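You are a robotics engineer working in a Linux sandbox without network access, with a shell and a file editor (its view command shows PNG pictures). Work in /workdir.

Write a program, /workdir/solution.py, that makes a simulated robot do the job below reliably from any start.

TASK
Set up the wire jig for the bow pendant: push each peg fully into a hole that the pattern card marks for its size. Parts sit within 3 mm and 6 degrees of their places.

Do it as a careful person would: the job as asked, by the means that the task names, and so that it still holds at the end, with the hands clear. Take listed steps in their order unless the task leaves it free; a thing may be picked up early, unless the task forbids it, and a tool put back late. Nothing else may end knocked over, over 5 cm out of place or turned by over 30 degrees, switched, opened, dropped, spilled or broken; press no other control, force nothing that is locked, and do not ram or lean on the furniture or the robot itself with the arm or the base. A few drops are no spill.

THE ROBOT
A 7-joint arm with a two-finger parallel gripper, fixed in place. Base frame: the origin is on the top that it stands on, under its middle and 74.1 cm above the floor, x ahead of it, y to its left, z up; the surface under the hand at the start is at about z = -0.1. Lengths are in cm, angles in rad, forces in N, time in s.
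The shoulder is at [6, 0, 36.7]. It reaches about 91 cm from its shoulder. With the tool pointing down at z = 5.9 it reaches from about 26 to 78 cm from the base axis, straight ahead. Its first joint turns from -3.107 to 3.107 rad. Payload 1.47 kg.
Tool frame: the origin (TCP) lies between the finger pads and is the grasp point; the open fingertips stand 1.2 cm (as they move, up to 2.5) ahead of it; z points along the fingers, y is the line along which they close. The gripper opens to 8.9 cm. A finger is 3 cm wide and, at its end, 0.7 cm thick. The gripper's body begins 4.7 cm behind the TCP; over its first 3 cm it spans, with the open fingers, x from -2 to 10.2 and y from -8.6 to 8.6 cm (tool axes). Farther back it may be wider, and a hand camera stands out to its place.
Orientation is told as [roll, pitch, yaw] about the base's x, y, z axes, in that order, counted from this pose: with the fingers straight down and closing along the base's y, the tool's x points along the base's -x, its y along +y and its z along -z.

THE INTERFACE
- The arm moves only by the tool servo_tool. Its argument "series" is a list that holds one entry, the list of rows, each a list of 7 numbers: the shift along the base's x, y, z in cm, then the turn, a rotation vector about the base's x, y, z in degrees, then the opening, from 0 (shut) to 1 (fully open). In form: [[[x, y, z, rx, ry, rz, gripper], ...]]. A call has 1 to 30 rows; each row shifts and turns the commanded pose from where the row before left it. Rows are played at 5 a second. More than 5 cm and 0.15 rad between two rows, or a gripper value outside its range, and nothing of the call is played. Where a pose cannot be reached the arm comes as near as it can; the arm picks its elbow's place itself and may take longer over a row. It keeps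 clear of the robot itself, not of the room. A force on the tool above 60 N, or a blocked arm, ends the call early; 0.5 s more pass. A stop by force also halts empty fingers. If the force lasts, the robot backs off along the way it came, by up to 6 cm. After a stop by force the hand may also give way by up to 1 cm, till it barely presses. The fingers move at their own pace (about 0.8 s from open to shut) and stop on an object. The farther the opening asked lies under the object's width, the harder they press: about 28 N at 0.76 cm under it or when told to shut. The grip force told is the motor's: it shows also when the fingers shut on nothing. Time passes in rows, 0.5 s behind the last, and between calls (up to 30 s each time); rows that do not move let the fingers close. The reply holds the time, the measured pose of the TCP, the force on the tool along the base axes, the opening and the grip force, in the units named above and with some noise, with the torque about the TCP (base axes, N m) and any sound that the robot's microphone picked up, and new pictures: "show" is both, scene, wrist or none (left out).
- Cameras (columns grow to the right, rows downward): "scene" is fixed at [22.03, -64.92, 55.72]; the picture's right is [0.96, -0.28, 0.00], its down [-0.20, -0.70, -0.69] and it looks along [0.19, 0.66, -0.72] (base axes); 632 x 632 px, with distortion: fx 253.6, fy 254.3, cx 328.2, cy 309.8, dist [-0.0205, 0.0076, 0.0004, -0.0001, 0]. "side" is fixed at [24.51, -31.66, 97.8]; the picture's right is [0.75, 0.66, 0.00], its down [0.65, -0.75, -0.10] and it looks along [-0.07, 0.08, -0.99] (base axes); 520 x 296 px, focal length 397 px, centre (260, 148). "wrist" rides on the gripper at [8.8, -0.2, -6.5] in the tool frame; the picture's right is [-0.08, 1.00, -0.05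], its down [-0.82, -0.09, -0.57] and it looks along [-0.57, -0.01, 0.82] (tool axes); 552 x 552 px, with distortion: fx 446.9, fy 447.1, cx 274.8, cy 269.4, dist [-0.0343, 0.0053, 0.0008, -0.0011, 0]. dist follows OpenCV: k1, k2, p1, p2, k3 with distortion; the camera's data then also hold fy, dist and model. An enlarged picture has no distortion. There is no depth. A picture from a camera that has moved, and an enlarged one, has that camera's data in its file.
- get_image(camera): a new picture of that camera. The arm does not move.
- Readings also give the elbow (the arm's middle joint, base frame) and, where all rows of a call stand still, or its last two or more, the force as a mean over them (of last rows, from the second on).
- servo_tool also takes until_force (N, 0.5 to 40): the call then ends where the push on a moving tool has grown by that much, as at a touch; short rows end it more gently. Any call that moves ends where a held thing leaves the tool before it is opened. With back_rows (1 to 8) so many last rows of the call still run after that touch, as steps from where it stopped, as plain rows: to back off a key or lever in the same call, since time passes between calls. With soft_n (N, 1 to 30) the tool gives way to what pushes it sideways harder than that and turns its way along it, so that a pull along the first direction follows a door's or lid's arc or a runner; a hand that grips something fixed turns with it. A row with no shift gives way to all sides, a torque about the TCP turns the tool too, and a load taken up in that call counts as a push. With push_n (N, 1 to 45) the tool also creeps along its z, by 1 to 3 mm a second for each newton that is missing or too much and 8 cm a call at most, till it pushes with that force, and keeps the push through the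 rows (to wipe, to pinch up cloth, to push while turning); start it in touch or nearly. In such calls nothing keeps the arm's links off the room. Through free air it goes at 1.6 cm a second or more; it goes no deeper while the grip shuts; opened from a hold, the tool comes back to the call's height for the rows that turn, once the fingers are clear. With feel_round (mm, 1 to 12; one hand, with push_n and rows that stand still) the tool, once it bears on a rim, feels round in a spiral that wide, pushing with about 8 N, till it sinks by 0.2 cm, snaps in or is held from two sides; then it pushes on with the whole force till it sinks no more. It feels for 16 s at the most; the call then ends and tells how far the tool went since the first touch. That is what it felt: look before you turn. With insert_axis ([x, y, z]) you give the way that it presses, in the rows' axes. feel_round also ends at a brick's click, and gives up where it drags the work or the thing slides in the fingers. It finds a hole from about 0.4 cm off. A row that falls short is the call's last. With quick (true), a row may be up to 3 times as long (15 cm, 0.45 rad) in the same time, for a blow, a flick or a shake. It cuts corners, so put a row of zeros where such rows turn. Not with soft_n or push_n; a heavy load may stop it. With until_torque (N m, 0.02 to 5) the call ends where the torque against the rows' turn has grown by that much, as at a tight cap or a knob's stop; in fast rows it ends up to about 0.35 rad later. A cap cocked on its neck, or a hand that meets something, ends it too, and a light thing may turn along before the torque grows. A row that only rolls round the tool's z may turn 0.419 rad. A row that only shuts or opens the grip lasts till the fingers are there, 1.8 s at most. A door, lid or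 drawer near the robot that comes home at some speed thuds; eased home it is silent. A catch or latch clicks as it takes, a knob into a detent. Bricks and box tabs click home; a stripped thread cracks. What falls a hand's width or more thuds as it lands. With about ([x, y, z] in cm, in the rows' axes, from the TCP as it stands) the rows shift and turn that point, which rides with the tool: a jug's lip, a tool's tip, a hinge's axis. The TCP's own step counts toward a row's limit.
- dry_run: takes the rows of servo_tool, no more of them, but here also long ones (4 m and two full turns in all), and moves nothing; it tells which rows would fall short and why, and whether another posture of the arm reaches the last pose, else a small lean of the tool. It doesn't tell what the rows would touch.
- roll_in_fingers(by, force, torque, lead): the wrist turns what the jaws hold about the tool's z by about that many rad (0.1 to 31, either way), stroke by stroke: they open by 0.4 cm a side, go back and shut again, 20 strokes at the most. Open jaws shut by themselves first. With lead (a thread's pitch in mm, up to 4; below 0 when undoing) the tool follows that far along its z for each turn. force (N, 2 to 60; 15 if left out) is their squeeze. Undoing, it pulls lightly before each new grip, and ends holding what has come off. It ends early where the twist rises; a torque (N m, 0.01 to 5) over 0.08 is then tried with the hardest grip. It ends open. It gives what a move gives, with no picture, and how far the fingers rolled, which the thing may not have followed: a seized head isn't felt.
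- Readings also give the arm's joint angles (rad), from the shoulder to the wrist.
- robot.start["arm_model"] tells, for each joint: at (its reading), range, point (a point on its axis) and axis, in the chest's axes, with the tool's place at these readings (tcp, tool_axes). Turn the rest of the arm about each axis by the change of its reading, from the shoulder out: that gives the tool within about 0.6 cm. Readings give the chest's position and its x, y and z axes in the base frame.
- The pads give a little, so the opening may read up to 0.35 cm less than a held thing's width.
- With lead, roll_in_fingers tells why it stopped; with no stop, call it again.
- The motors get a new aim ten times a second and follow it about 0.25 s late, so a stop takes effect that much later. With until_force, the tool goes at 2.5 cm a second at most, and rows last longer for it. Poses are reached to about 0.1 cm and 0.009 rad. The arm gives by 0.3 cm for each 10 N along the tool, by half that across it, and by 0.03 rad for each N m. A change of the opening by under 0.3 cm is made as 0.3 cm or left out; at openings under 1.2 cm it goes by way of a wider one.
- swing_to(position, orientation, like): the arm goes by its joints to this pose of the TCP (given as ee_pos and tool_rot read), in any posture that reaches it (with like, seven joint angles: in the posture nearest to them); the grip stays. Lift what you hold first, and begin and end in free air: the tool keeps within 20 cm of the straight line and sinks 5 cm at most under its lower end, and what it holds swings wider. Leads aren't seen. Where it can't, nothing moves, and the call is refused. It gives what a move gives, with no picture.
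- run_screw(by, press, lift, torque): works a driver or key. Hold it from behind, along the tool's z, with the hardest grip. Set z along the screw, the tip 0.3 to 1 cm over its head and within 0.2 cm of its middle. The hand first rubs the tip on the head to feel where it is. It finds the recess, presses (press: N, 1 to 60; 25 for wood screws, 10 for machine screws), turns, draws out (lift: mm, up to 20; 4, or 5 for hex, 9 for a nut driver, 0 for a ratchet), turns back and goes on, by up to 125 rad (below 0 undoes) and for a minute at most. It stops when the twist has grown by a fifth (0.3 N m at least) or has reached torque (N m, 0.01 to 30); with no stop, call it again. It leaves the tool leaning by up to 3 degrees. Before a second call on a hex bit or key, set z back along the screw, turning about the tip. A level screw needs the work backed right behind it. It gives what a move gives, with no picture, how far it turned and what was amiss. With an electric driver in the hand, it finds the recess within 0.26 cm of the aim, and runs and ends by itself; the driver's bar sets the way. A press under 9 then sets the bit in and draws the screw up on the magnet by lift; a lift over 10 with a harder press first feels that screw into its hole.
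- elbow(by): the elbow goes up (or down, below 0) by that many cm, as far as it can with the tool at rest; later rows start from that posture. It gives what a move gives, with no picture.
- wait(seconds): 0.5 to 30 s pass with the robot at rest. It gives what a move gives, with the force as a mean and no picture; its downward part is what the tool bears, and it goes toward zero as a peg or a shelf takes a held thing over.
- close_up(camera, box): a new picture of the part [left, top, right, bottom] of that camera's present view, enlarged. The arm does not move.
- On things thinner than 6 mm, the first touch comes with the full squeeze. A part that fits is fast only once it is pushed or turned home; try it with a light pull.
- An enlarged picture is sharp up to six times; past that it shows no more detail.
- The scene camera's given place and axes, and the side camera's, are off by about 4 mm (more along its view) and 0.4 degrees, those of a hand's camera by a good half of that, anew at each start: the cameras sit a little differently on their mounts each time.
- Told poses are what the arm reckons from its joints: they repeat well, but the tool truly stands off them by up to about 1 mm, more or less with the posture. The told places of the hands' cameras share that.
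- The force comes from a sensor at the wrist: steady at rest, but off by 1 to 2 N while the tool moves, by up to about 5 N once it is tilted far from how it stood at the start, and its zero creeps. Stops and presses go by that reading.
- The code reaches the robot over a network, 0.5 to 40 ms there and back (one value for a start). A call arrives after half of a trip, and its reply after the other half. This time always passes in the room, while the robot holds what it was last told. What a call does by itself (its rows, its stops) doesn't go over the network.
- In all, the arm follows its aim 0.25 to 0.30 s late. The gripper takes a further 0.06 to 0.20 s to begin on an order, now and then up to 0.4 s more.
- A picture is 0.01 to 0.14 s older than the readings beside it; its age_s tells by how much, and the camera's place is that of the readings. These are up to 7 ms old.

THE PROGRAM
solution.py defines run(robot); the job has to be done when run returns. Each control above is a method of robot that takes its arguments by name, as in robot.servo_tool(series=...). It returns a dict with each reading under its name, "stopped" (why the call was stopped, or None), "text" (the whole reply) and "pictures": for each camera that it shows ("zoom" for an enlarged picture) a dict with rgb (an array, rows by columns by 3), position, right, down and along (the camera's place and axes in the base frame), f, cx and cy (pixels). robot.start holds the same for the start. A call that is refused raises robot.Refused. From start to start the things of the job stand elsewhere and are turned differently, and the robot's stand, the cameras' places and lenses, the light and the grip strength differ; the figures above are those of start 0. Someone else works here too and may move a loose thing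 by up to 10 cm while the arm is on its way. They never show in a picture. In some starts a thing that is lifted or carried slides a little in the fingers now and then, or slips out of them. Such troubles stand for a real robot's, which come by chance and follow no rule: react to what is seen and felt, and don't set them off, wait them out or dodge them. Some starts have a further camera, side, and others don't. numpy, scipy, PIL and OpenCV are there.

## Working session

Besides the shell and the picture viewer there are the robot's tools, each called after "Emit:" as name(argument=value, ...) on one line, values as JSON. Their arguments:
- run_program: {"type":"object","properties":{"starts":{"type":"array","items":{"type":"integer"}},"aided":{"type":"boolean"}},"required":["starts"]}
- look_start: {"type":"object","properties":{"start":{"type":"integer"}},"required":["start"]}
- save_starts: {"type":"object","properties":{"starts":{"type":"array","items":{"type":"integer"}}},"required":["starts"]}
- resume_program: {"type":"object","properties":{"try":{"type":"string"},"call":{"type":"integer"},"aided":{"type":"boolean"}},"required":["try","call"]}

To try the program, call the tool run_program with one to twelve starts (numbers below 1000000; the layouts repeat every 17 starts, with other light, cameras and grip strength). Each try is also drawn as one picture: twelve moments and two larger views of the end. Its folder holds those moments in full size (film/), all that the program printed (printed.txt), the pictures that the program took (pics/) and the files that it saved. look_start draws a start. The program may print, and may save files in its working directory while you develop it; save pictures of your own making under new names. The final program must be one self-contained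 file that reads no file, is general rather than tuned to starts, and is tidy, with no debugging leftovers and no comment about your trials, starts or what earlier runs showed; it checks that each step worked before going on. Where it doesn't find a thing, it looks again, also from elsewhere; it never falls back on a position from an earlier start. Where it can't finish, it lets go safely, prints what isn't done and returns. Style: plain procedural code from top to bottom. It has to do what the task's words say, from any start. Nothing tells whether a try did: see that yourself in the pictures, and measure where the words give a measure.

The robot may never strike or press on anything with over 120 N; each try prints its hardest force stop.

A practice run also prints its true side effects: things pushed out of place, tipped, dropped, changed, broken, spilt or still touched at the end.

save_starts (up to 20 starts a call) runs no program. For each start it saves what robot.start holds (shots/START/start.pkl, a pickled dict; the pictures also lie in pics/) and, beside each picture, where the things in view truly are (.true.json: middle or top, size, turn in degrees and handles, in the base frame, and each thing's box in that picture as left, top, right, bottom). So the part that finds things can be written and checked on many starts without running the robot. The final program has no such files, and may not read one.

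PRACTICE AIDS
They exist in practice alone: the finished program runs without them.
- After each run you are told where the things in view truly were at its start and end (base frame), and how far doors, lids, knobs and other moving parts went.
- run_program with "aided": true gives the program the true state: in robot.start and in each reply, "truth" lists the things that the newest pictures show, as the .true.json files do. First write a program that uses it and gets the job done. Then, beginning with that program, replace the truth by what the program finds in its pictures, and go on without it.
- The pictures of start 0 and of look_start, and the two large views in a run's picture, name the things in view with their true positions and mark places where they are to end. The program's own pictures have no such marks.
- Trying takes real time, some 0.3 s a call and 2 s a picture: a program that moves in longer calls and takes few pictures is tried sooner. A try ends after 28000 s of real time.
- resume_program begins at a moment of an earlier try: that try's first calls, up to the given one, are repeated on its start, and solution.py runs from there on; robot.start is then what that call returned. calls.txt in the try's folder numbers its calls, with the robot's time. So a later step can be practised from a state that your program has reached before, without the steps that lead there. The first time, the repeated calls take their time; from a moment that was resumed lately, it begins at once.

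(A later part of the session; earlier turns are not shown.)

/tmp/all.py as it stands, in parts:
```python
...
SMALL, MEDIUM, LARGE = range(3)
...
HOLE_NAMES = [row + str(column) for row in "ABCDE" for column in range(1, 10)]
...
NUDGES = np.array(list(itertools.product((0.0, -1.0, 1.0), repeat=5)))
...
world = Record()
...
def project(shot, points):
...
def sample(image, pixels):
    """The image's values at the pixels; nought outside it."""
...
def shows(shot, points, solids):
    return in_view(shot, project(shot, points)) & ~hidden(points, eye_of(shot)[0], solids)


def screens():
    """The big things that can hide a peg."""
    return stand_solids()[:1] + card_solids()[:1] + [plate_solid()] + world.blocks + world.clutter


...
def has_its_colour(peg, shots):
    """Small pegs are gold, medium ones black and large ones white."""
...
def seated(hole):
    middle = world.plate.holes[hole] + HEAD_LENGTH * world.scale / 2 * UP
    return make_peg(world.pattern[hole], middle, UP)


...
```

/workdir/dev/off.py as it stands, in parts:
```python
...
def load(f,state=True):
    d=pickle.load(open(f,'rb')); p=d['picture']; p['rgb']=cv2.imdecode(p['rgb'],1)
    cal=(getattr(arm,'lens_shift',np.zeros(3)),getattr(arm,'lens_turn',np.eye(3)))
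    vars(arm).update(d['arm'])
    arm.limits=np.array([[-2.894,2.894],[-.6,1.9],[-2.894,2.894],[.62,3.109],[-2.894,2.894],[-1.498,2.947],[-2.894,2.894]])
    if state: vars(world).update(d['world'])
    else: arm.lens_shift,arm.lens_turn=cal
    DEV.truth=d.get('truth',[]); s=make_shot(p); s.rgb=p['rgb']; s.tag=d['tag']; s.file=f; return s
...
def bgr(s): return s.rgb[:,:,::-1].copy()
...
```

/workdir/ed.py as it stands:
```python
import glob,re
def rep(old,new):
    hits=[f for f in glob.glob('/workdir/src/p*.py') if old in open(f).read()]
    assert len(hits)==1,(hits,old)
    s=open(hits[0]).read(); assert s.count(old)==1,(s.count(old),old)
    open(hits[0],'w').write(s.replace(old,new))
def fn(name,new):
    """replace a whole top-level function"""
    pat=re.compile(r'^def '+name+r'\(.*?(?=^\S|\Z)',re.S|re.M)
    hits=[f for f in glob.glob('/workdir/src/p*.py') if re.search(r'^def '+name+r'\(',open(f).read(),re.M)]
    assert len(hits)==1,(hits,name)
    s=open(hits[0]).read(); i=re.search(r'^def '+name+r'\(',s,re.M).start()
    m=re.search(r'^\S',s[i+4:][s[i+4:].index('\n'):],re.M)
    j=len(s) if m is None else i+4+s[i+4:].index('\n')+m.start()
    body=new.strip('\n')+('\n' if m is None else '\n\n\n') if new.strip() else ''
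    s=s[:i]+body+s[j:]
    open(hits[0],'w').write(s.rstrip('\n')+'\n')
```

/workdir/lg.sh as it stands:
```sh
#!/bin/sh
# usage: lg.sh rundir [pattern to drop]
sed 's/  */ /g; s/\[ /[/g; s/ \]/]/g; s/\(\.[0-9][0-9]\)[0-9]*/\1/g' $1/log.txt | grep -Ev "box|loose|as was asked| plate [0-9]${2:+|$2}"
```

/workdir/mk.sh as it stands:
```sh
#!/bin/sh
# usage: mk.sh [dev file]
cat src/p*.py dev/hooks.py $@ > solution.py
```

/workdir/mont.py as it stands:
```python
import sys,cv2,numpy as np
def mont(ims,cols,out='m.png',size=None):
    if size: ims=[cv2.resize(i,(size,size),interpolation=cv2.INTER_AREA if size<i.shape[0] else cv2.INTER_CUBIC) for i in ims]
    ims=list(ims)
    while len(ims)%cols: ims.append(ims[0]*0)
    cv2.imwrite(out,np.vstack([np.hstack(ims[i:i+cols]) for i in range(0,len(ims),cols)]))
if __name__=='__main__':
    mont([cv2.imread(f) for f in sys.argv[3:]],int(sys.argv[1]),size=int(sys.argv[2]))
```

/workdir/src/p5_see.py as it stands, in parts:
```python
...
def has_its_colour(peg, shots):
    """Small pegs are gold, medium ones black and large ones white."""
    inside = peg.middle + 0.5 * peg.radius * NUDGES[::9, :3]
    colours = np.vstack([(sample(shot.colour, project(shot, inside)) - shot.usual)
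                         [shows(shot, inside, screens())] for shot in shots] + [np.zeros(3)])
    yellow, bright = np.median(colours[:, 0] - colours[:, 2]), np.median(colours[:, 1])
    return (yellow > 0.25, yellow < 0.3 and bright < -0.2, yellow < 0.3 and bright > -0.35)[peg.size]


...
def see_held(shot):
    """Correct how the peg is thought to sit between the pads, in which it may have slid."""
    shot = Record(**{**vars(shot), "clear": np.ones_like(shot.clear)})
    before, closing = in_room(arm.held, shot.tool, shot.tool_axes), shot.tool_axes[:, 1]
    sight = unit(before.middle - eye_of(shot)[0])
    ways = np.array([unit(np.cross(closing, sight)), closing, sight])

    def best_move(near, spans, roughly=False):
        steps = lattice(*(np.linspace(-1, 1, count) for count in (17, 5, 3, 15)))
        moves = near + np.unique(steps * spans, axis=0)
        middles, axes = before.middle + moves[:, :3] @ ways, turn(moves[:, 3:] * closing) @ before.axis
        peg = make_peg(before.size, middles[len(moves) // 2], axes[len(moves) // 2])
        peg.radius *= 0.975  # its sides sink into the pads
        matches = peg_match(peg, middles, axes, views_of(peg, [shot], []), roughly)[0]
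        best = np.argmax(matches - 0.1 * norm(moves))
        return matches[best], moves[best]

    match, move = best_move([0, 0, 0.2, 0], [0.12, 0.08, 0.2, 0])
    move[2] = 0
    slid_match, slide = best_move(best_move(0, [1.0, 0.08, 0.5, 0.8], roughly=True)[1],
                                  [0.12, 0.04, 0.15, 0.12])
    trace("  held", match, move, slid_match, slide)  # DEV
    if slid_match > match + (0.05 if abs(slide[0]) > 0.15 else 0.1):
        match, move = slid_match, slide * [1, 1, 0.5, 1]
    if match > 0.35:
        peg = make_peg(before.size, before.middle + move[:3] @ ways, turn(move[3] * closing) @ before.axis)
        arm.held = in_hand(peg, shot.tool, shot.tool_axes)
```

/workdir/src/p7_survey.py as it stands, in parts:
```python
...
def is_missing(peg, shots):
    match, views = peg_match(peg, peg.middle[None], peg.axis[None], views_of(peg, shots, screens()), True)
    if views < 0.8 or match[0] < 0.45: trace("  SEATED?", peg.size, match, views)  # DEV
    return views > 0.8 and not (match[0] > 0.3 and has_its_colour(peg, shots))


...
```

View /workdir/runs/019_start6/film.png

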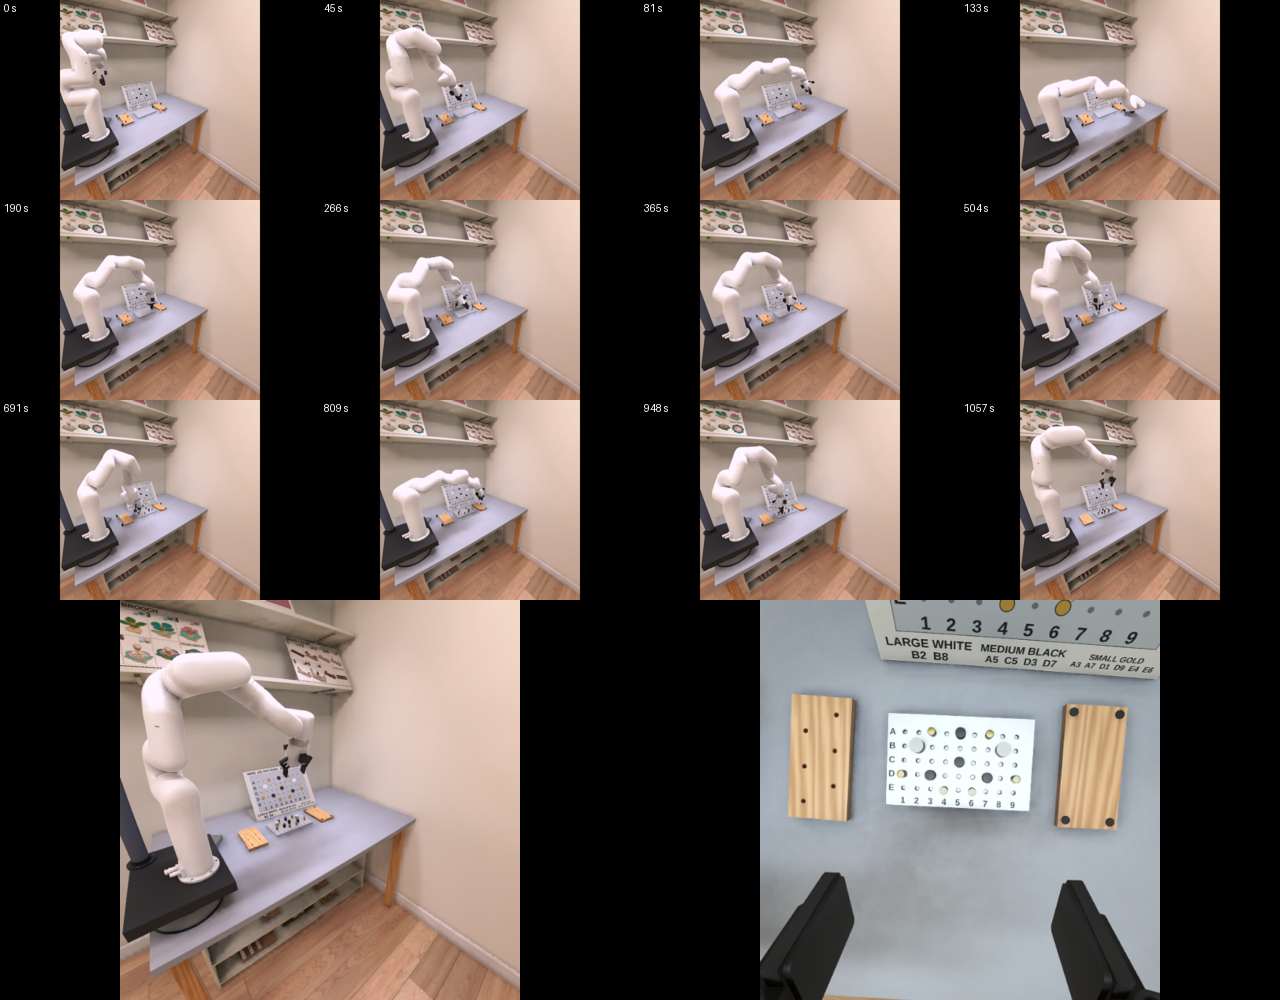

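```bash
cd /workdir && for s in 8 5; do echo == $s; ./lg.sh runs/019_start$s "\] down|held|way|push|press |glimpse|over|ON PLATE" | cut -c1-110 | sed 's/ cost.*//; s/; the commanded.*//; s/PRESSED.*/P/' | awk '{printf "%s | ", $0} END {print ""}'; done; for s in 4 5; do echo == $s; ./lg.sh runs/019_start$s | grep -B14 -A3 "INSERT FAILED" | cut -c1-170; done
```

```text
== 8
[11] calibrated 4 0.48 [0.14 -0.11 -0.23] [-0.07 0.41 -0.12] [25.65 34.09 0.81] 0.94 | [11] felt True 0.83 0.81 [-0.3 -0.1 0.5] | [11] calibrated 4 0.5 [0.14 -0.08 -0.28] [-0.04 0.41 -0.17] [25.65 34.09 0.83] 0.95 | [14] survey placed 0 0 | [38] PICK 0 [15.46 16.7 -0.15] [-1. -0.1 -0.] | [39] no insertion False | [39] set down 141 [9.81 51.18 -0.12] [-0.87 0.5 0.] 2.82 0.52 | [42] PICK 0 [9.78 51.15 -0.09] [-0.87 0.5 -0.] | [44] P | [44] PICK 0 [33.08 22.4 -0.09] [-0.32 0.95 0.] | [45] no insertion False | [45] set down 141 [9.91 51.29 -0.12] [-0.87 0.5 -0.] 2.28 0.47 | [48] PICK 0 [9.83 51.25 -0.06] [-0.86 0.51 -0.] | [51] P | [51] PICK 1 [37.72 58.08 0.13] [1. 0.1 0.] | [52] no insertion False | [52] set down 141 [2.04 49.69 0.07] [0.87 0.5 -0.] 2.28 0.45 | [55] PICK 1 [1.98 49.71 0.1] [0.87 0.5 0.] | [57] P | [57] PICK 0 [23.02 50.93 1.17] [0. 0. 1.] | [59] P | [59] PICK 1 [30.15 52.19 1.17] [-0. 0. 1.] | [63] P | [63] PICK 2 [21.4 54.86 2.1] [0. 0. 1.] | [66] P | [66] PICK 0 [23.02 63.44 1.17] [0. 0. 1.] | [68] P | [68] PICK 0 [40.53 16.39 1.08] [0. 0. 1.] | [70] P | [70] PICK 1 [18.28 10.66 1.14] [0. 0. 1.] | [73] P | [73] PICK 1 [35.79 9.81 1.17] [0. 0. 1.] | [77] P | [77] PICK 0 [35.63 64.5 1.17] [0. 0. 1.] | [80] P | [83] survey placed 10 10 | [95] P | [95] PICK 2 [39.84 10.37 1.17] [-0. 0. 1.] | [98] P | [101] survey placed 11 11 | [113] P | [116] survey placed 10 10 | [128] P | [128] P | [131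] survey placed 10 10 | [143] P | [143] P | [146] survey placed 11 11 | [158] P | [161] survey placed 11 11 | [173] P | [176] survey placed 11 11 | [188] P | [191] survey placed 12 12 | [192] END None 1892.03 331.01 | 
== 5
[7] calibrated 4 0.33 [0.03 0.11 0.11] [-0.12 0.21 -0.27] [48.57 30.47 0.9] 0.93 | [7] felt True 0.9 0.9 [-0.1 0.1 0.2] | [7] calibrated 4 0.33 [0.03 0.11 0.13] [-0.11 0.21 -0.29] [48.58 30.47 0.9] 0.93 | [10] survey placed 0 0 | [22] PICK 0 [63.68 15.92 0.09] [-0.03 -1. -0.] | [24] P | [24] PICK 1 [36.61 34.53 0.4] [-0. 0. -1.] | [25] no insertion False | [25] set down 125 [47.84 18.46 0.34] [0. -0. -1.] 1.86 0.5 | [28] PICK 1 [47.88 18.42 0.34] [0. 0. -1.] | [29] no insertion False | [29] set down 125 [59.25 9.64 0.15] [0.5 -0.87 -0.] 1.92 0.42 | [32] PICK 1 [59.2 9.66 0.15] [0.5 -0.87 0.] | [34] P | [34] PICK 2 [34.68 38.75 0.53] [1. 0.06 -0.] | [36] INSERT FAILED | [36] set down 126 [51.78 18.07 0.43] [0.49 -0.87 0.] 1.39 0.35 | [42] survey placed 2 2 | [54] PICK 2 [51.88 17.92 0.59] [0.47 -0.88 -0.] | [56] P | [56] PICK 1 [75.38 20.17 0.24] [1. 0.03 -0.] | [57] no insertion False | [57] set down 115 [59.31 13.76 0.15] [0.51 -0.86 -0.] 1.71 0.41 | [60] PICK 1 [59.24 13.72 0.18] [0.5 -0.87 0.] | [66] P | [66] PICK 0 [63.2 27.6 1.28] [0. 0. 1.] | [68] P | [68] PICK 0 [62. 23.52 1.25] [0. 0. 1.] | [70] P | [70] PICK 1 [62.86 39.41 1.24] [0. 0. 1.] | [72] P | [72] PICK 0 [32.99 29.71 1.25] [-0. 0. 1.] | [75] P | [75] PICK 1 [27.79 39.83 1.28] [0. 0. 1.] | [77] P | [77] PICK 0 [24.55 33.8 2.13] [-0. 0. 1.] | [79] P | [79] PICK 2 [74.31 24.17 1.28] [0. 0. 1.] | [81] P | [81] PICK 0 [20.43 26.46 1.24] [0. 0. 1.] | [83] P | [86] survey placed 11 11 | [98] P | [101] survey placed 11 11 | [113] P | [116] survey placed 11 11 | [128] P | [131] survey placed 12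 12 | [132] END None 1304.35 131.57 | 
== 4
[32] press -0.03 [0.79 -1.84 13.01] [-0.1 0.18 -0.61]
[32] press -0.09 [0.25 -0.92 17.4] [-0.11 0.16 -0.67]
[32] press -0.1 [0.28 -0.27 22.67] [-0.11 0.16 -0.68]
[32] press -0.1 [0.39 0.62 27.98] [-0.11 0.16 -0.68]
[32] PRESSED True -0.1 17.4 27.98 [-0.11 0.16 -0.68]
[32] STOP stopped in row 3: the held thing left the tool; the commanded pose is now the measured one
[32] PICK 0 [31.03 -14.31 1.61] [0. 0. 1.] cost 0.17 seat [-0.2 0. 2.07] [0. 0. -1.] [-0.53 0.07 0. 2.88 0. 0.19 1.05]
[33] glimpse 0.77 1.0 [0. 0.1 0.] err [-0.07 -0.01 -0.01] tilt 0/0
[33] down [0.05 0.02 0.02] err [-0.07 0.01 0.06] tilt 0/0
[33] way [array([20., -29., 12.]), array([20., -28., 9.])]
[34] held 0.66 [0.04 0. 0. 0.] 0.66 [0.04 0. 0. 0.02]
[34] over E4 err [-0.07 -0. -0.03] tilt 0/0 [-1.06 0.1 -0.04 2.79 0. 0.24 1.]
[34] STOP stopped in row 6: the held thing left the tool; the commanded pose is now the measured one
[34] LOST 0.29 [20.53 -28.2 6.94]
[34] INSERT FAILED
[40] survey placed 2 1
[52] press 0.43 [-0.66 -0.07 5.01] [-0.11 0.06 -0.08]
[52] press 0.39 [-0.45 -0.68 7.37] [-0.14 0.1 -0.12]
== 5
[34] press -0.15 [1.74 2.27 9.1] [-0.15 0.12 -0.55]
[34] press -0.16 [0.35 1.3 13.16] [-0.14 0.13 -0.56]
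[34] press -0.17 [-0.57 -0.4 17.5] [-0.14 0.14 -0.57]
[34] press -0.17 [-1.58 -0.3 21.19] [-0.14 0.13 -0.57]
[34] PRESSED True -0.17 12 21.19 [-0.14 0.13 -0.57]
[34] STOP stopped in row 3: the held thing left the tool; the commanded pose is now the measured one
[34] PICK 2 [34.68 38.75 0.53] [1. 0.06 -0.] cost 4.43 seat [-0.6 -0. 2.49] [-0.56 0. -0.83] [0.59 1.1 0.06 1.25 0.5 1.63 -2.84]
[34] way [array([38., 37., 10.]), array([36., 39., 7.])]
[35] glimpse 0.83 0.83 [0.1 0. -0.14] err [-0.04 -0.07 0.13] tilt 90/91
[35] down [-0.03 0.04 0.01] err [0.01 -0.1 0.13] tilt 90/91
[35] way [array([37., 37., 10.]), array([55., 26., 9.])]
[35] REFUSED it found no way there; nothing moved [0.21 0.7 0.12 1.87 0.83 0.73 0.94] [0.57 0.94 0.08 1.42 0.45 1.55 -2.84]
[36] held 0.49 [0.07 -0.04 0. 0.] 0.61 [0.01 -0.04 0.35 0.15]
[36] over B2 err [0.06 -0.11 -0.08] tilt 9/2 [0.76 0.78 -0.53 1.83 1.25 1.03 0.75]
[36] INSERT FAILED
[36] set down 126 [51.78 18.07 0.43] [0.49 -0.87 0.] 1.39 0.35
[36] way [array([54., 15., 11.]), array([53., 17., 8.])]
[42] survey placed 2 2
```

```bash
cd /workdir && cat > t.py <<'EOF'
import glob,re
n=0
for d in sorted(glob.glob('runs/01[39]_*')):
    L=open(d+'/log.txt').read().split('\n')
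    for i,l in enumerate(L):
        if '  held ' in l:
            v=[float(x) for x in re.findall(r'-?\d+\.?\d*(?:e-?\d+)?',l.split('held')[1])]; n+=1
            if v[5]>v[0]+0.05 or v[0]<0.45: print(d[5:],re.sub(' +',' ',l+L[i+1][:60]))
print(n)
EOF
python3 t.py; cat > t2.py <<'EOF'
exec(open('dev/off.py').read())
ims=[]
for d,n in [('019_start8',80),('019_start5',83)]:
    S=[load(f'runs/{d}/k/{i:03d}.pkl') for i in range(n,n+3)]
    for h in world.placed:
        peg=seated(h)
        inside = peg.middle + 0.5 * peg.radius * NUDGES[::9, :3]
        c=np.vstack([(sample(s.colour, project(s, inside)) - s.usual)[shows(s, inside, screens())] for s in S])
        print(HOLE_NAMES[h],peg.size,has_its_colour(peg,S),np.percentile(c[:,0]-c[:,2],[25,50,75]),np.percentile(c[:,1],[25,50,75]))
    ims.append(np.hstack([cv2.resize(bgr(s),(420,420)) for s in S])); print([s.usual for s in S])
cv2.imwrite('m.png',np.vstack(ims))
EOF
export OMP_NUM_THREADS=1 OPENBLAS_NUM_THREADS=1; python3 t2.py
```

```text
013_start0 [30] held 0.64 [-0.03 0. 0. 0. ] 0.75 [ 0.11 -0.02 0.35 0.13][30] over B8 err [ 0.08 -0.01 -0.05] tilt 7/1 [-1.06 0.14
013_start1 [30] held 0.72 [ 0.09 -0.08 0. 0. ] 0.8 [ 0.12 -0.02 0.65 0.13][30] over D3 err [-0.05 0.11 -0.02] tilt 1/0 [ 0.7 0.62
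013_start1 [63] held 0.52 [ 0.1 -0.04 0. 0. ] 0.6 [ 0.11 -0.04 -0.15 0.09][63] over B2 err [ 0.04 0.07 -0. ] tilt 0/0 [ 0.49 0.49
013_start2 [54] held 0.62 [ 0.03 -0.04 0. 0. ] 0.7 [ 0.01 -0.04 0.15 0.07][54] over C5 err [-0.02 0.02 0.04] tilt 0/3 [-0.77 0.08
013_start2 [91] held 0.56 [0.04 0. 0. 0. ] 0.72 [ 0.11 -0.02 0. 0.11][91] over A5 err [-0. 0.02 0.1 ] tilt 7/6 [-0.68 0.12
013_start2 [117] held 0.61 [-0.01 -0.04 0. 0. ] 0.7 [ 0.01 0.02 -0.35 -0.01][117] over B2 err [0. 0.12 0.06] tilt 0/0 [-0.65 0.04 
013_start5 [76] held 0.6 [-0.03 0.04 0. 0. ] 0.67 [0.01 0.08 0.65 0.15][76] over A3 err [ 0.01 -0.04 0.09] tilt 0/1 [ 0.51 0.74
019_start3 [36] held 0.59 [-0.01 -0.04 0. 0. ] 0.68 [ 0.08 -0.02 0.65 0.11][36] ON PLATE -0.04 err [-0.15 0.02 -0.03] tilt 0/1
019_start3 [44] held 0.52 [-0.06 -0.04 0. 0. ] 0.58 [-0.14 0. 0.65 0.15][44] over D9 err [ 0.01 -0.12 0.09] tilt 1/1 [-0.77 0.15
019_start5 [36] held 0.49 [ 0.07 -0.04 0. 0. ] 0.61 [ 0.01 -0.04 0.35 0.15][36] over B2 err [ 0.06 -0.11 -0.08] tilt 9/2 [ 0.76 0.78
019_start6 [39] held 0.8 [ 0. -0.04 0. 0. ] 0.86 [ 0. -0.04 0.5 0.03][39] over B2 err [12.41 -9.02 5.98] tilt 0/91 [ 0.61 0.9
019_start7 [32] held 0.58 [0. 0. 0. 0.] 0.64 [-0.03 -0.02 0.15 0.09][32] ON PLATE -0.02 err [0.03 0.02 0.06] tilt 0/0
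019_start8 [65] held 0.54 [ 0.09 -0.04 0. 0. ] 0.66 [ 0.08 -0.04 -0.35 0.02][65] over B2 err [-0.11 0.03 0.2 ] tilt 1/0 [ 1.13 0.41
019_start8 [70] held 0.57 [-0.07 -0.04 0. 0. ] 0.64 [-0.07 -0.02 -0.15 -0.03][70] over D9 err [-0.02 -0.01 0.08] tilt 1/1 [ 0.89 0.15
019_start8 [97] held 0.49 [-0.03 -0.04 0. 0. ] 0.57 [-0.03 -0.04 -0.35 -0.02][97] over B8 err [-0.08 -0. -0.01] tilt 0/1 [ 0.86 0.22
019_start8 [98] held 0.46 [-0.01 0. 0. 0. ] 0.6 [ 0.01 0. -0.35 0.02][98] ON PLATE -0.16 err [-0.03 -0.07 0. ] tilt 1/1
150Traceback (most recent call last):
  File "/workdir/t2.py", line 9, in <module>
    print(HOLE_NAMES[h],peg.size,has_its_colour(peg,S),np.percentile(c[:,0]-c[:,2],[25,50,75]),np.percentile(c[:,1],[25,50,75]))
                                                       ~~~~~~~~~~~~~^^^^^^^^^^^^^^^^^^^^^^^^^^
    return _quantile_unchecked(
        a, q, axis, out, overwrite_input, method, keepdims, weights)
    return _ureduce(a,
                    func=_quantile_ureduce_func,
    ...<5 lines>...
                    overwrite_input=overwrite_input,
                    method=method)
    r = func(a, **kwargs)
    result = _quantile(arr,
                       quantiles=q,
    ...<2 lines>...
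                       out=out,
                       weights=wgt)
    slices_having_nans = np.isnan(arr[-1, ...])
                                  ~~~^^^^^^^^^
IndexError: index -1 is out of bounds for axis 0 with size 0
```

View /workdir/m.png

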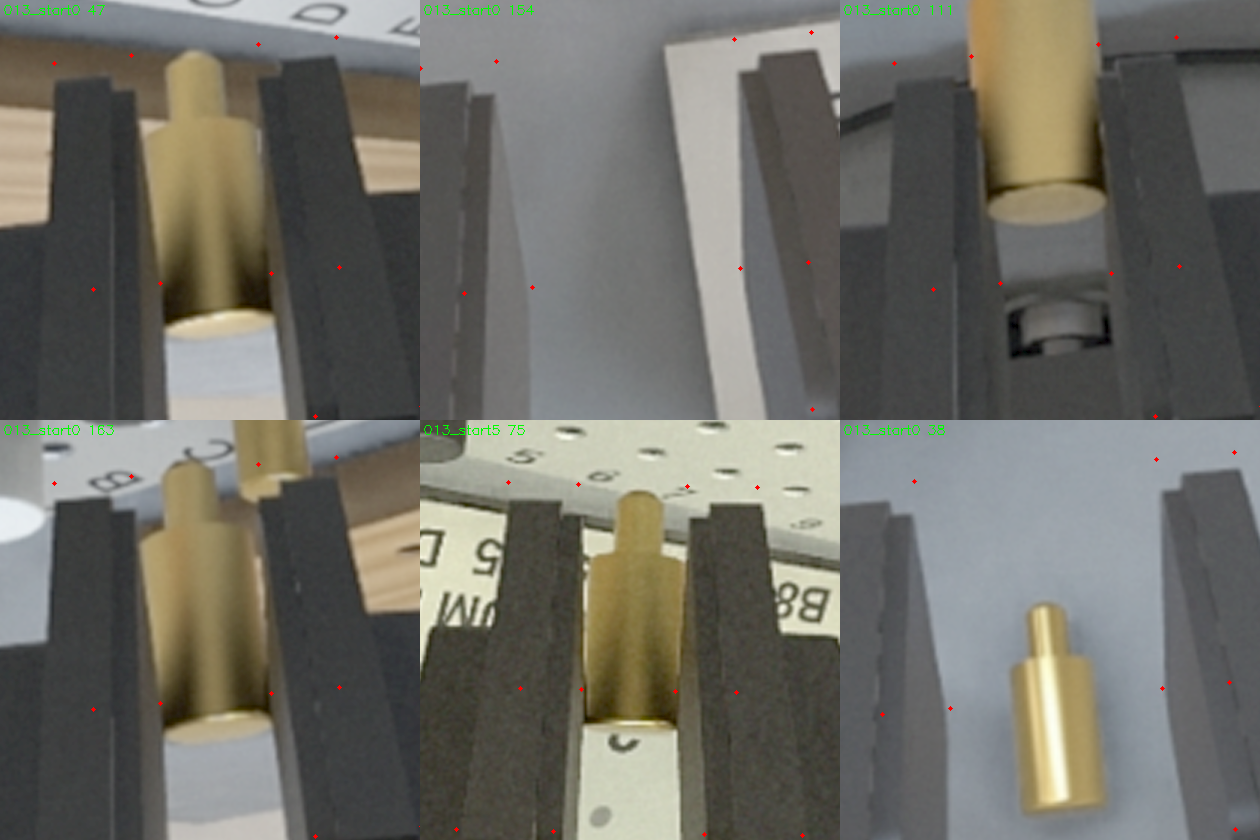

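```bash
cd /workdir && sed -i 's/^    for h in world.placed:/    world.clutter=[]\n    for h in world.placed:/' t2.py && export OMP_NUM_THREADS=1 OPENBLAS_NUM_THREADS=1 && python3 t2.py
```

```text
D7 1 True [-0.    0.01  0.05] [-1.32 -1.1  -0.72]
A3 0 True [0.11 0.42 0.65] [-0.4   0.06  0.23]
D9 0 True [0.67 0.79 0.88] [-0.65 -0.46 -0.21]
A5 1 True [-0.01 -0.    0.02] [-1.08 -0.95 -0.75]
A7 0 True [0.57 0.72 0.82] [-0.59 -0.29 -0.05]
E4 0 True [0.04 0.34 0.65] [-0.42 -0.04  0.14]
E6 0 True [-0.01  0.27  0.72] [-0.43 -0.14  0.13]
B2 2 True [-0.04 -0.03 -0.01] [0.13 0.21 0.22]
C5 1 True [-0.01  0.    0.03] [-1.12 -1.   -0.47]
D1 0 True [0.1  0.48 0.66] [-0.55 -0.21  0.21]
D3 1 True [-0.01  0.    0.02] [-0.93 -0.69 -0.53]
[array([5.41, 5.32, 5.31], dtype=float32), array([5.42, 5.33, 5.32], dtype=float32), array([5.55, 5.46, 5.43], dtype=float32)]
D7 1 True [-0.03 -0.01  0.03] [-0.91 -0.85 -0.77]
A3 0 True [0.07 0.46 0.66] [-0.18  0.22  0.43]
D9 0 True [0.46 0.63 0.8 ] [-0.38 -0.22  0.29]
A5 1 True [-0.06 -0.01  0.03] [-0.85 -0.58 -0.35]
A7 0 True [0.05 0.28 0.72] [-0.32  0.13  0.44]
E4 0 True [0.58 0.7  0.76] [-0.31 -0.16 -0.02]
E6 0 True [0.58 0.71 0.77] [-0.28 -0.2  -0.02]
B2 2 True [-0.04  0.03  0.07] [0.35 0.38 0.42]
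B8 2 True [-0.    0.03  0.06] [0.36 0.37 0.39]
C5 1 True [-0.05 -0.    0.04] [-0.9  -0.79 -0.64]
D1 0 True [0.59 0.66 0.74] [-0.2  -0.09  0.08]
D3 1 True [-0.04  0.    0.04] [-0.92 -0.84 -0.71]
[array([5.04, 5.05, 4.87], dtype=float32), array([5.06, 5.07, 4.91], dtype=float32), array([5.08, 5.09, 4.94], dtype=float32)]
```

View /workdir/m.png

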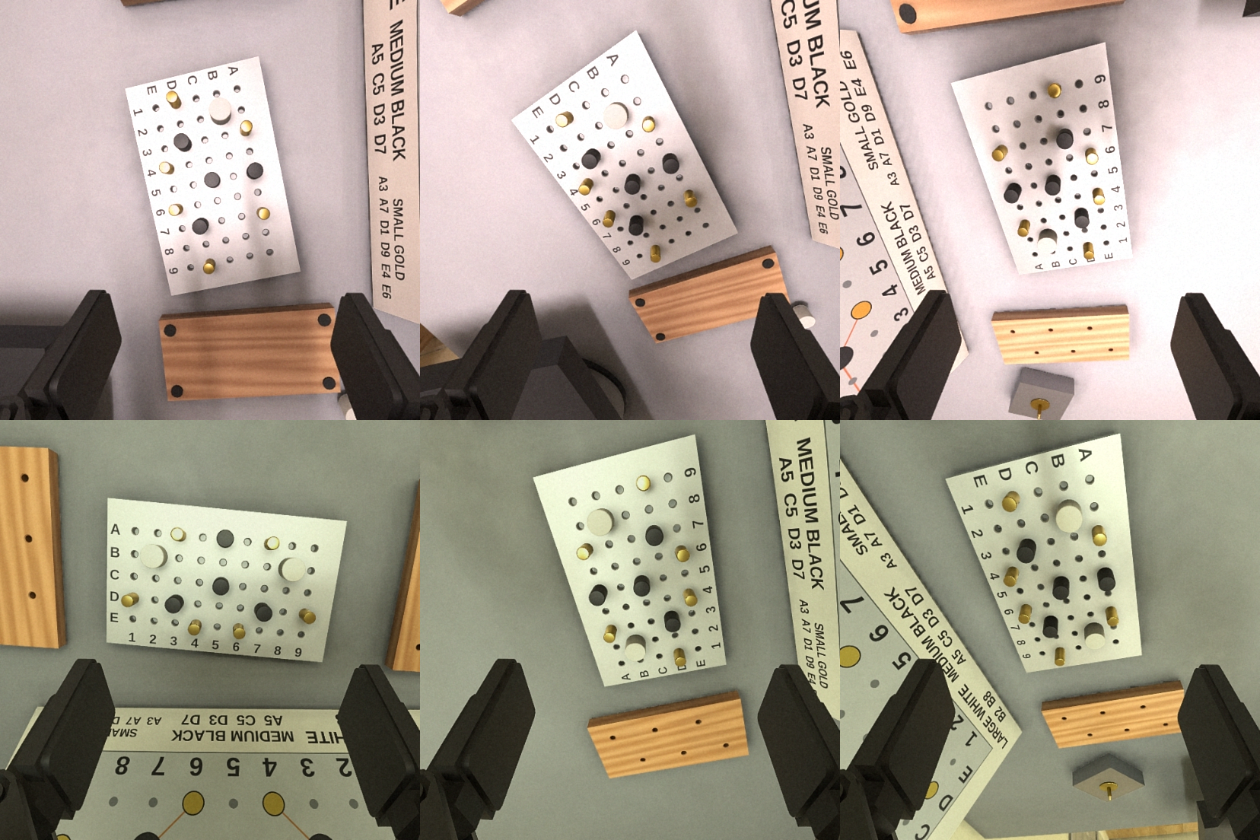

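```bash
cd /workdir && python3 - <<'EOF'
from ed import *
rep('''    yellow, bright = np.median(colours[:, 0] - colours[:, 2]), np.median(colours[:, 1])
''','''    yellow, bright = np.quantile(colours[:, 0] - colours[:, 2], 0.7), np.median(colours[:, 1])
''')
rep('"""Small pegs are gold, medium ones black and large ones white."""','"""Small pegs are gold, though their tops glare; medium ones are black, large ones white."""')
rep("    return views > 0.8 and not (match[0] > 0.3 and has_its_colour(peg, shots))","    return views > 0.8 and match[0] < 0.3")
rep("(0.05 if abs(slide[0]) > 0.15 else 0.1)","(0.05 if abs(slide[0]) > 0.15 else 0.14)")
EOF
export OMP_NUM_THREADS=1 OPENBLAS_NUM_THREADS=1; python3 dev/pegtest.py 2>&1 | cut -c1-160 | tail -30; ./mk.sh
```

```text
== runs/005_start1 12 tried 83 24s min [0.48 0.62] max [0.15 0.07 0.  ] other 0.38
== runs/006_start0 12 tried 96 31s min [0.38 0.66] max [0.11 0.09 1.  ] other 0.43
== runs/006_start10 12 tried 139 71s min [0.6  0.65] max [0.12 0.11 0.  ] other 0.43
== runs/006_start11 12 tried 71 24s min [0.57 0.68] max [0.1  0.15 0.09] other 0.43
== runs/006_start12 12 tried 41 13s min [0.4  0.58] max [0.11 0.11 1.  ] other 0.34
== runs/006_start2 12 tried 126 43s min [0.41 0.59] max [0.17 0.08 1.5 ] other 0.50
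== runs/006_start3 11 tried 77 25s min [0.42 0.63] max [0.17 0.1  0.  ] other 0.39
  BAD medium peg [23.4, -60.7, 0.7] t0 got 2 e[-3.42 20.42  0.1 ] t0 r0.62 m0.68 v4.7
== runs/006_start4 11 tried 131 63s min [0.52 0.63] max [0.1  0.09 1.  ] other 0.39
  BAD medium peg [24.3, -5.4, 2.1] t0 got 2 e[-2.69 -4.57  0.09] t0 r0.67 m0.70 v4.6
== runs/006_start5 12 tried 32 12s min [0.44 0.61] max [0.12 0.14 1.  ] other 0.27
== runs/006_start6 12 tried 56 22s min [0.47 0.61] max [0.07 0.08 1.  ] other 0.33
== runs/006_start7 12 tried 83 25s min [0.53 0.64] max [0.12 0.09 0.  ] other 0.37
== runs/006_start8 12 tried 50 19s min [0.47 0.59] max [0.14 0.07 0.  ] other 0.35
== runs/006_start9 12 tried 65 24s min [0.47 0.6 ] max [0.22 0.14 0.  ] other 0.49
```

```bash
cd /workdir && python3 - <<'EOF'
from ed import *
rep('''    yellow, bright = np.quantile(colours[:, 0] - colours[:, 2], 0.7), np.median(colours[:, 1])
    return (yellow > 0.25, yellow < 0.3 and bright < -0.2, yellow < 0.3 and bright > -0.35)[peg.size]
''','''    yellow, bright = colours[:, 0] - colours[:, 2], np.median(colours[:, 1])
    if peg.size == SMALL:
        return np.quantile(yellow, 0.7) > 0.25
    return np.quantile(yellow, 0.4) < 0.3 and (bright < -0.2 if peg.size == MEDIUM else bright > -0.35)
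''')
EOF
export OMP_NUM_THREADS=1 OPENBLAS_NUM_THREADS=1; python3 dev/pegtest.py 2>&1 | cut -c1-160 | tail -30; ./mk.sh
```

```text
== runs/005_start1 12 tried 83 24s min [0.48 0.62] max [0.15 0.07 0.  ] other 0.38
== runs/006_start0 12 tried 96 32s min [0.38 0.66] max [0.11 0.09 1.  ] other 0.43
== runs/006_start10 12 tried 139 73s min [0.6  0.65] max [0.12 0.11 0.  ] other 0.43
== runs/006_start11 12 tried 71 24s min [0.57 0.68] max [0.1  0.15 0.09] other 0.43
== runs/006_start12 12 tried 41 14s min [0.4  0.58] max [0.11 0.11 1.  ] other 0.34
== runs/006_start2 12 tried 126 43s min [0.41 0.59] max [0.17 0.08 1.5 ] other 0.50
== runs/006_start3 11 tried 77 25s min [0.42 0.63] max [0.17 0.1  0.  ] other 0.39
  BAD medium peg [23.4, -60.7, 0.7] t0 got 2 e[-3.42 20.42  0.1 ] t0 r0.62 m0.68 v4.7
== runs/006_start4 12 tried 129 64s min [0.52 0.63] max [0.12 0.09 1.  ] other 0.39
== runs/006_start5 12 tried 32 12s min [0.44 0.61] max [0.12 0.14 1.  ] other 0.27
== runs/006_start6 12 tried 56 23s min [0.47 0.61] max [0.07 0.08 1.  ] other 0.33
== runs/006_start7 12 tried 83 27s min [0.53 0.64] max [0.12 0.09 0.  ] other 0.37
== runs/006_start8 12 tried 50 19s min [0.47 0.59] max [0.14 0.07 0.  ] other 0.35
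== runs/006_start9 12 tried 65 24s min [0.47 0.6 ] max [0.22 0.14 0.  ] other 0.49
```

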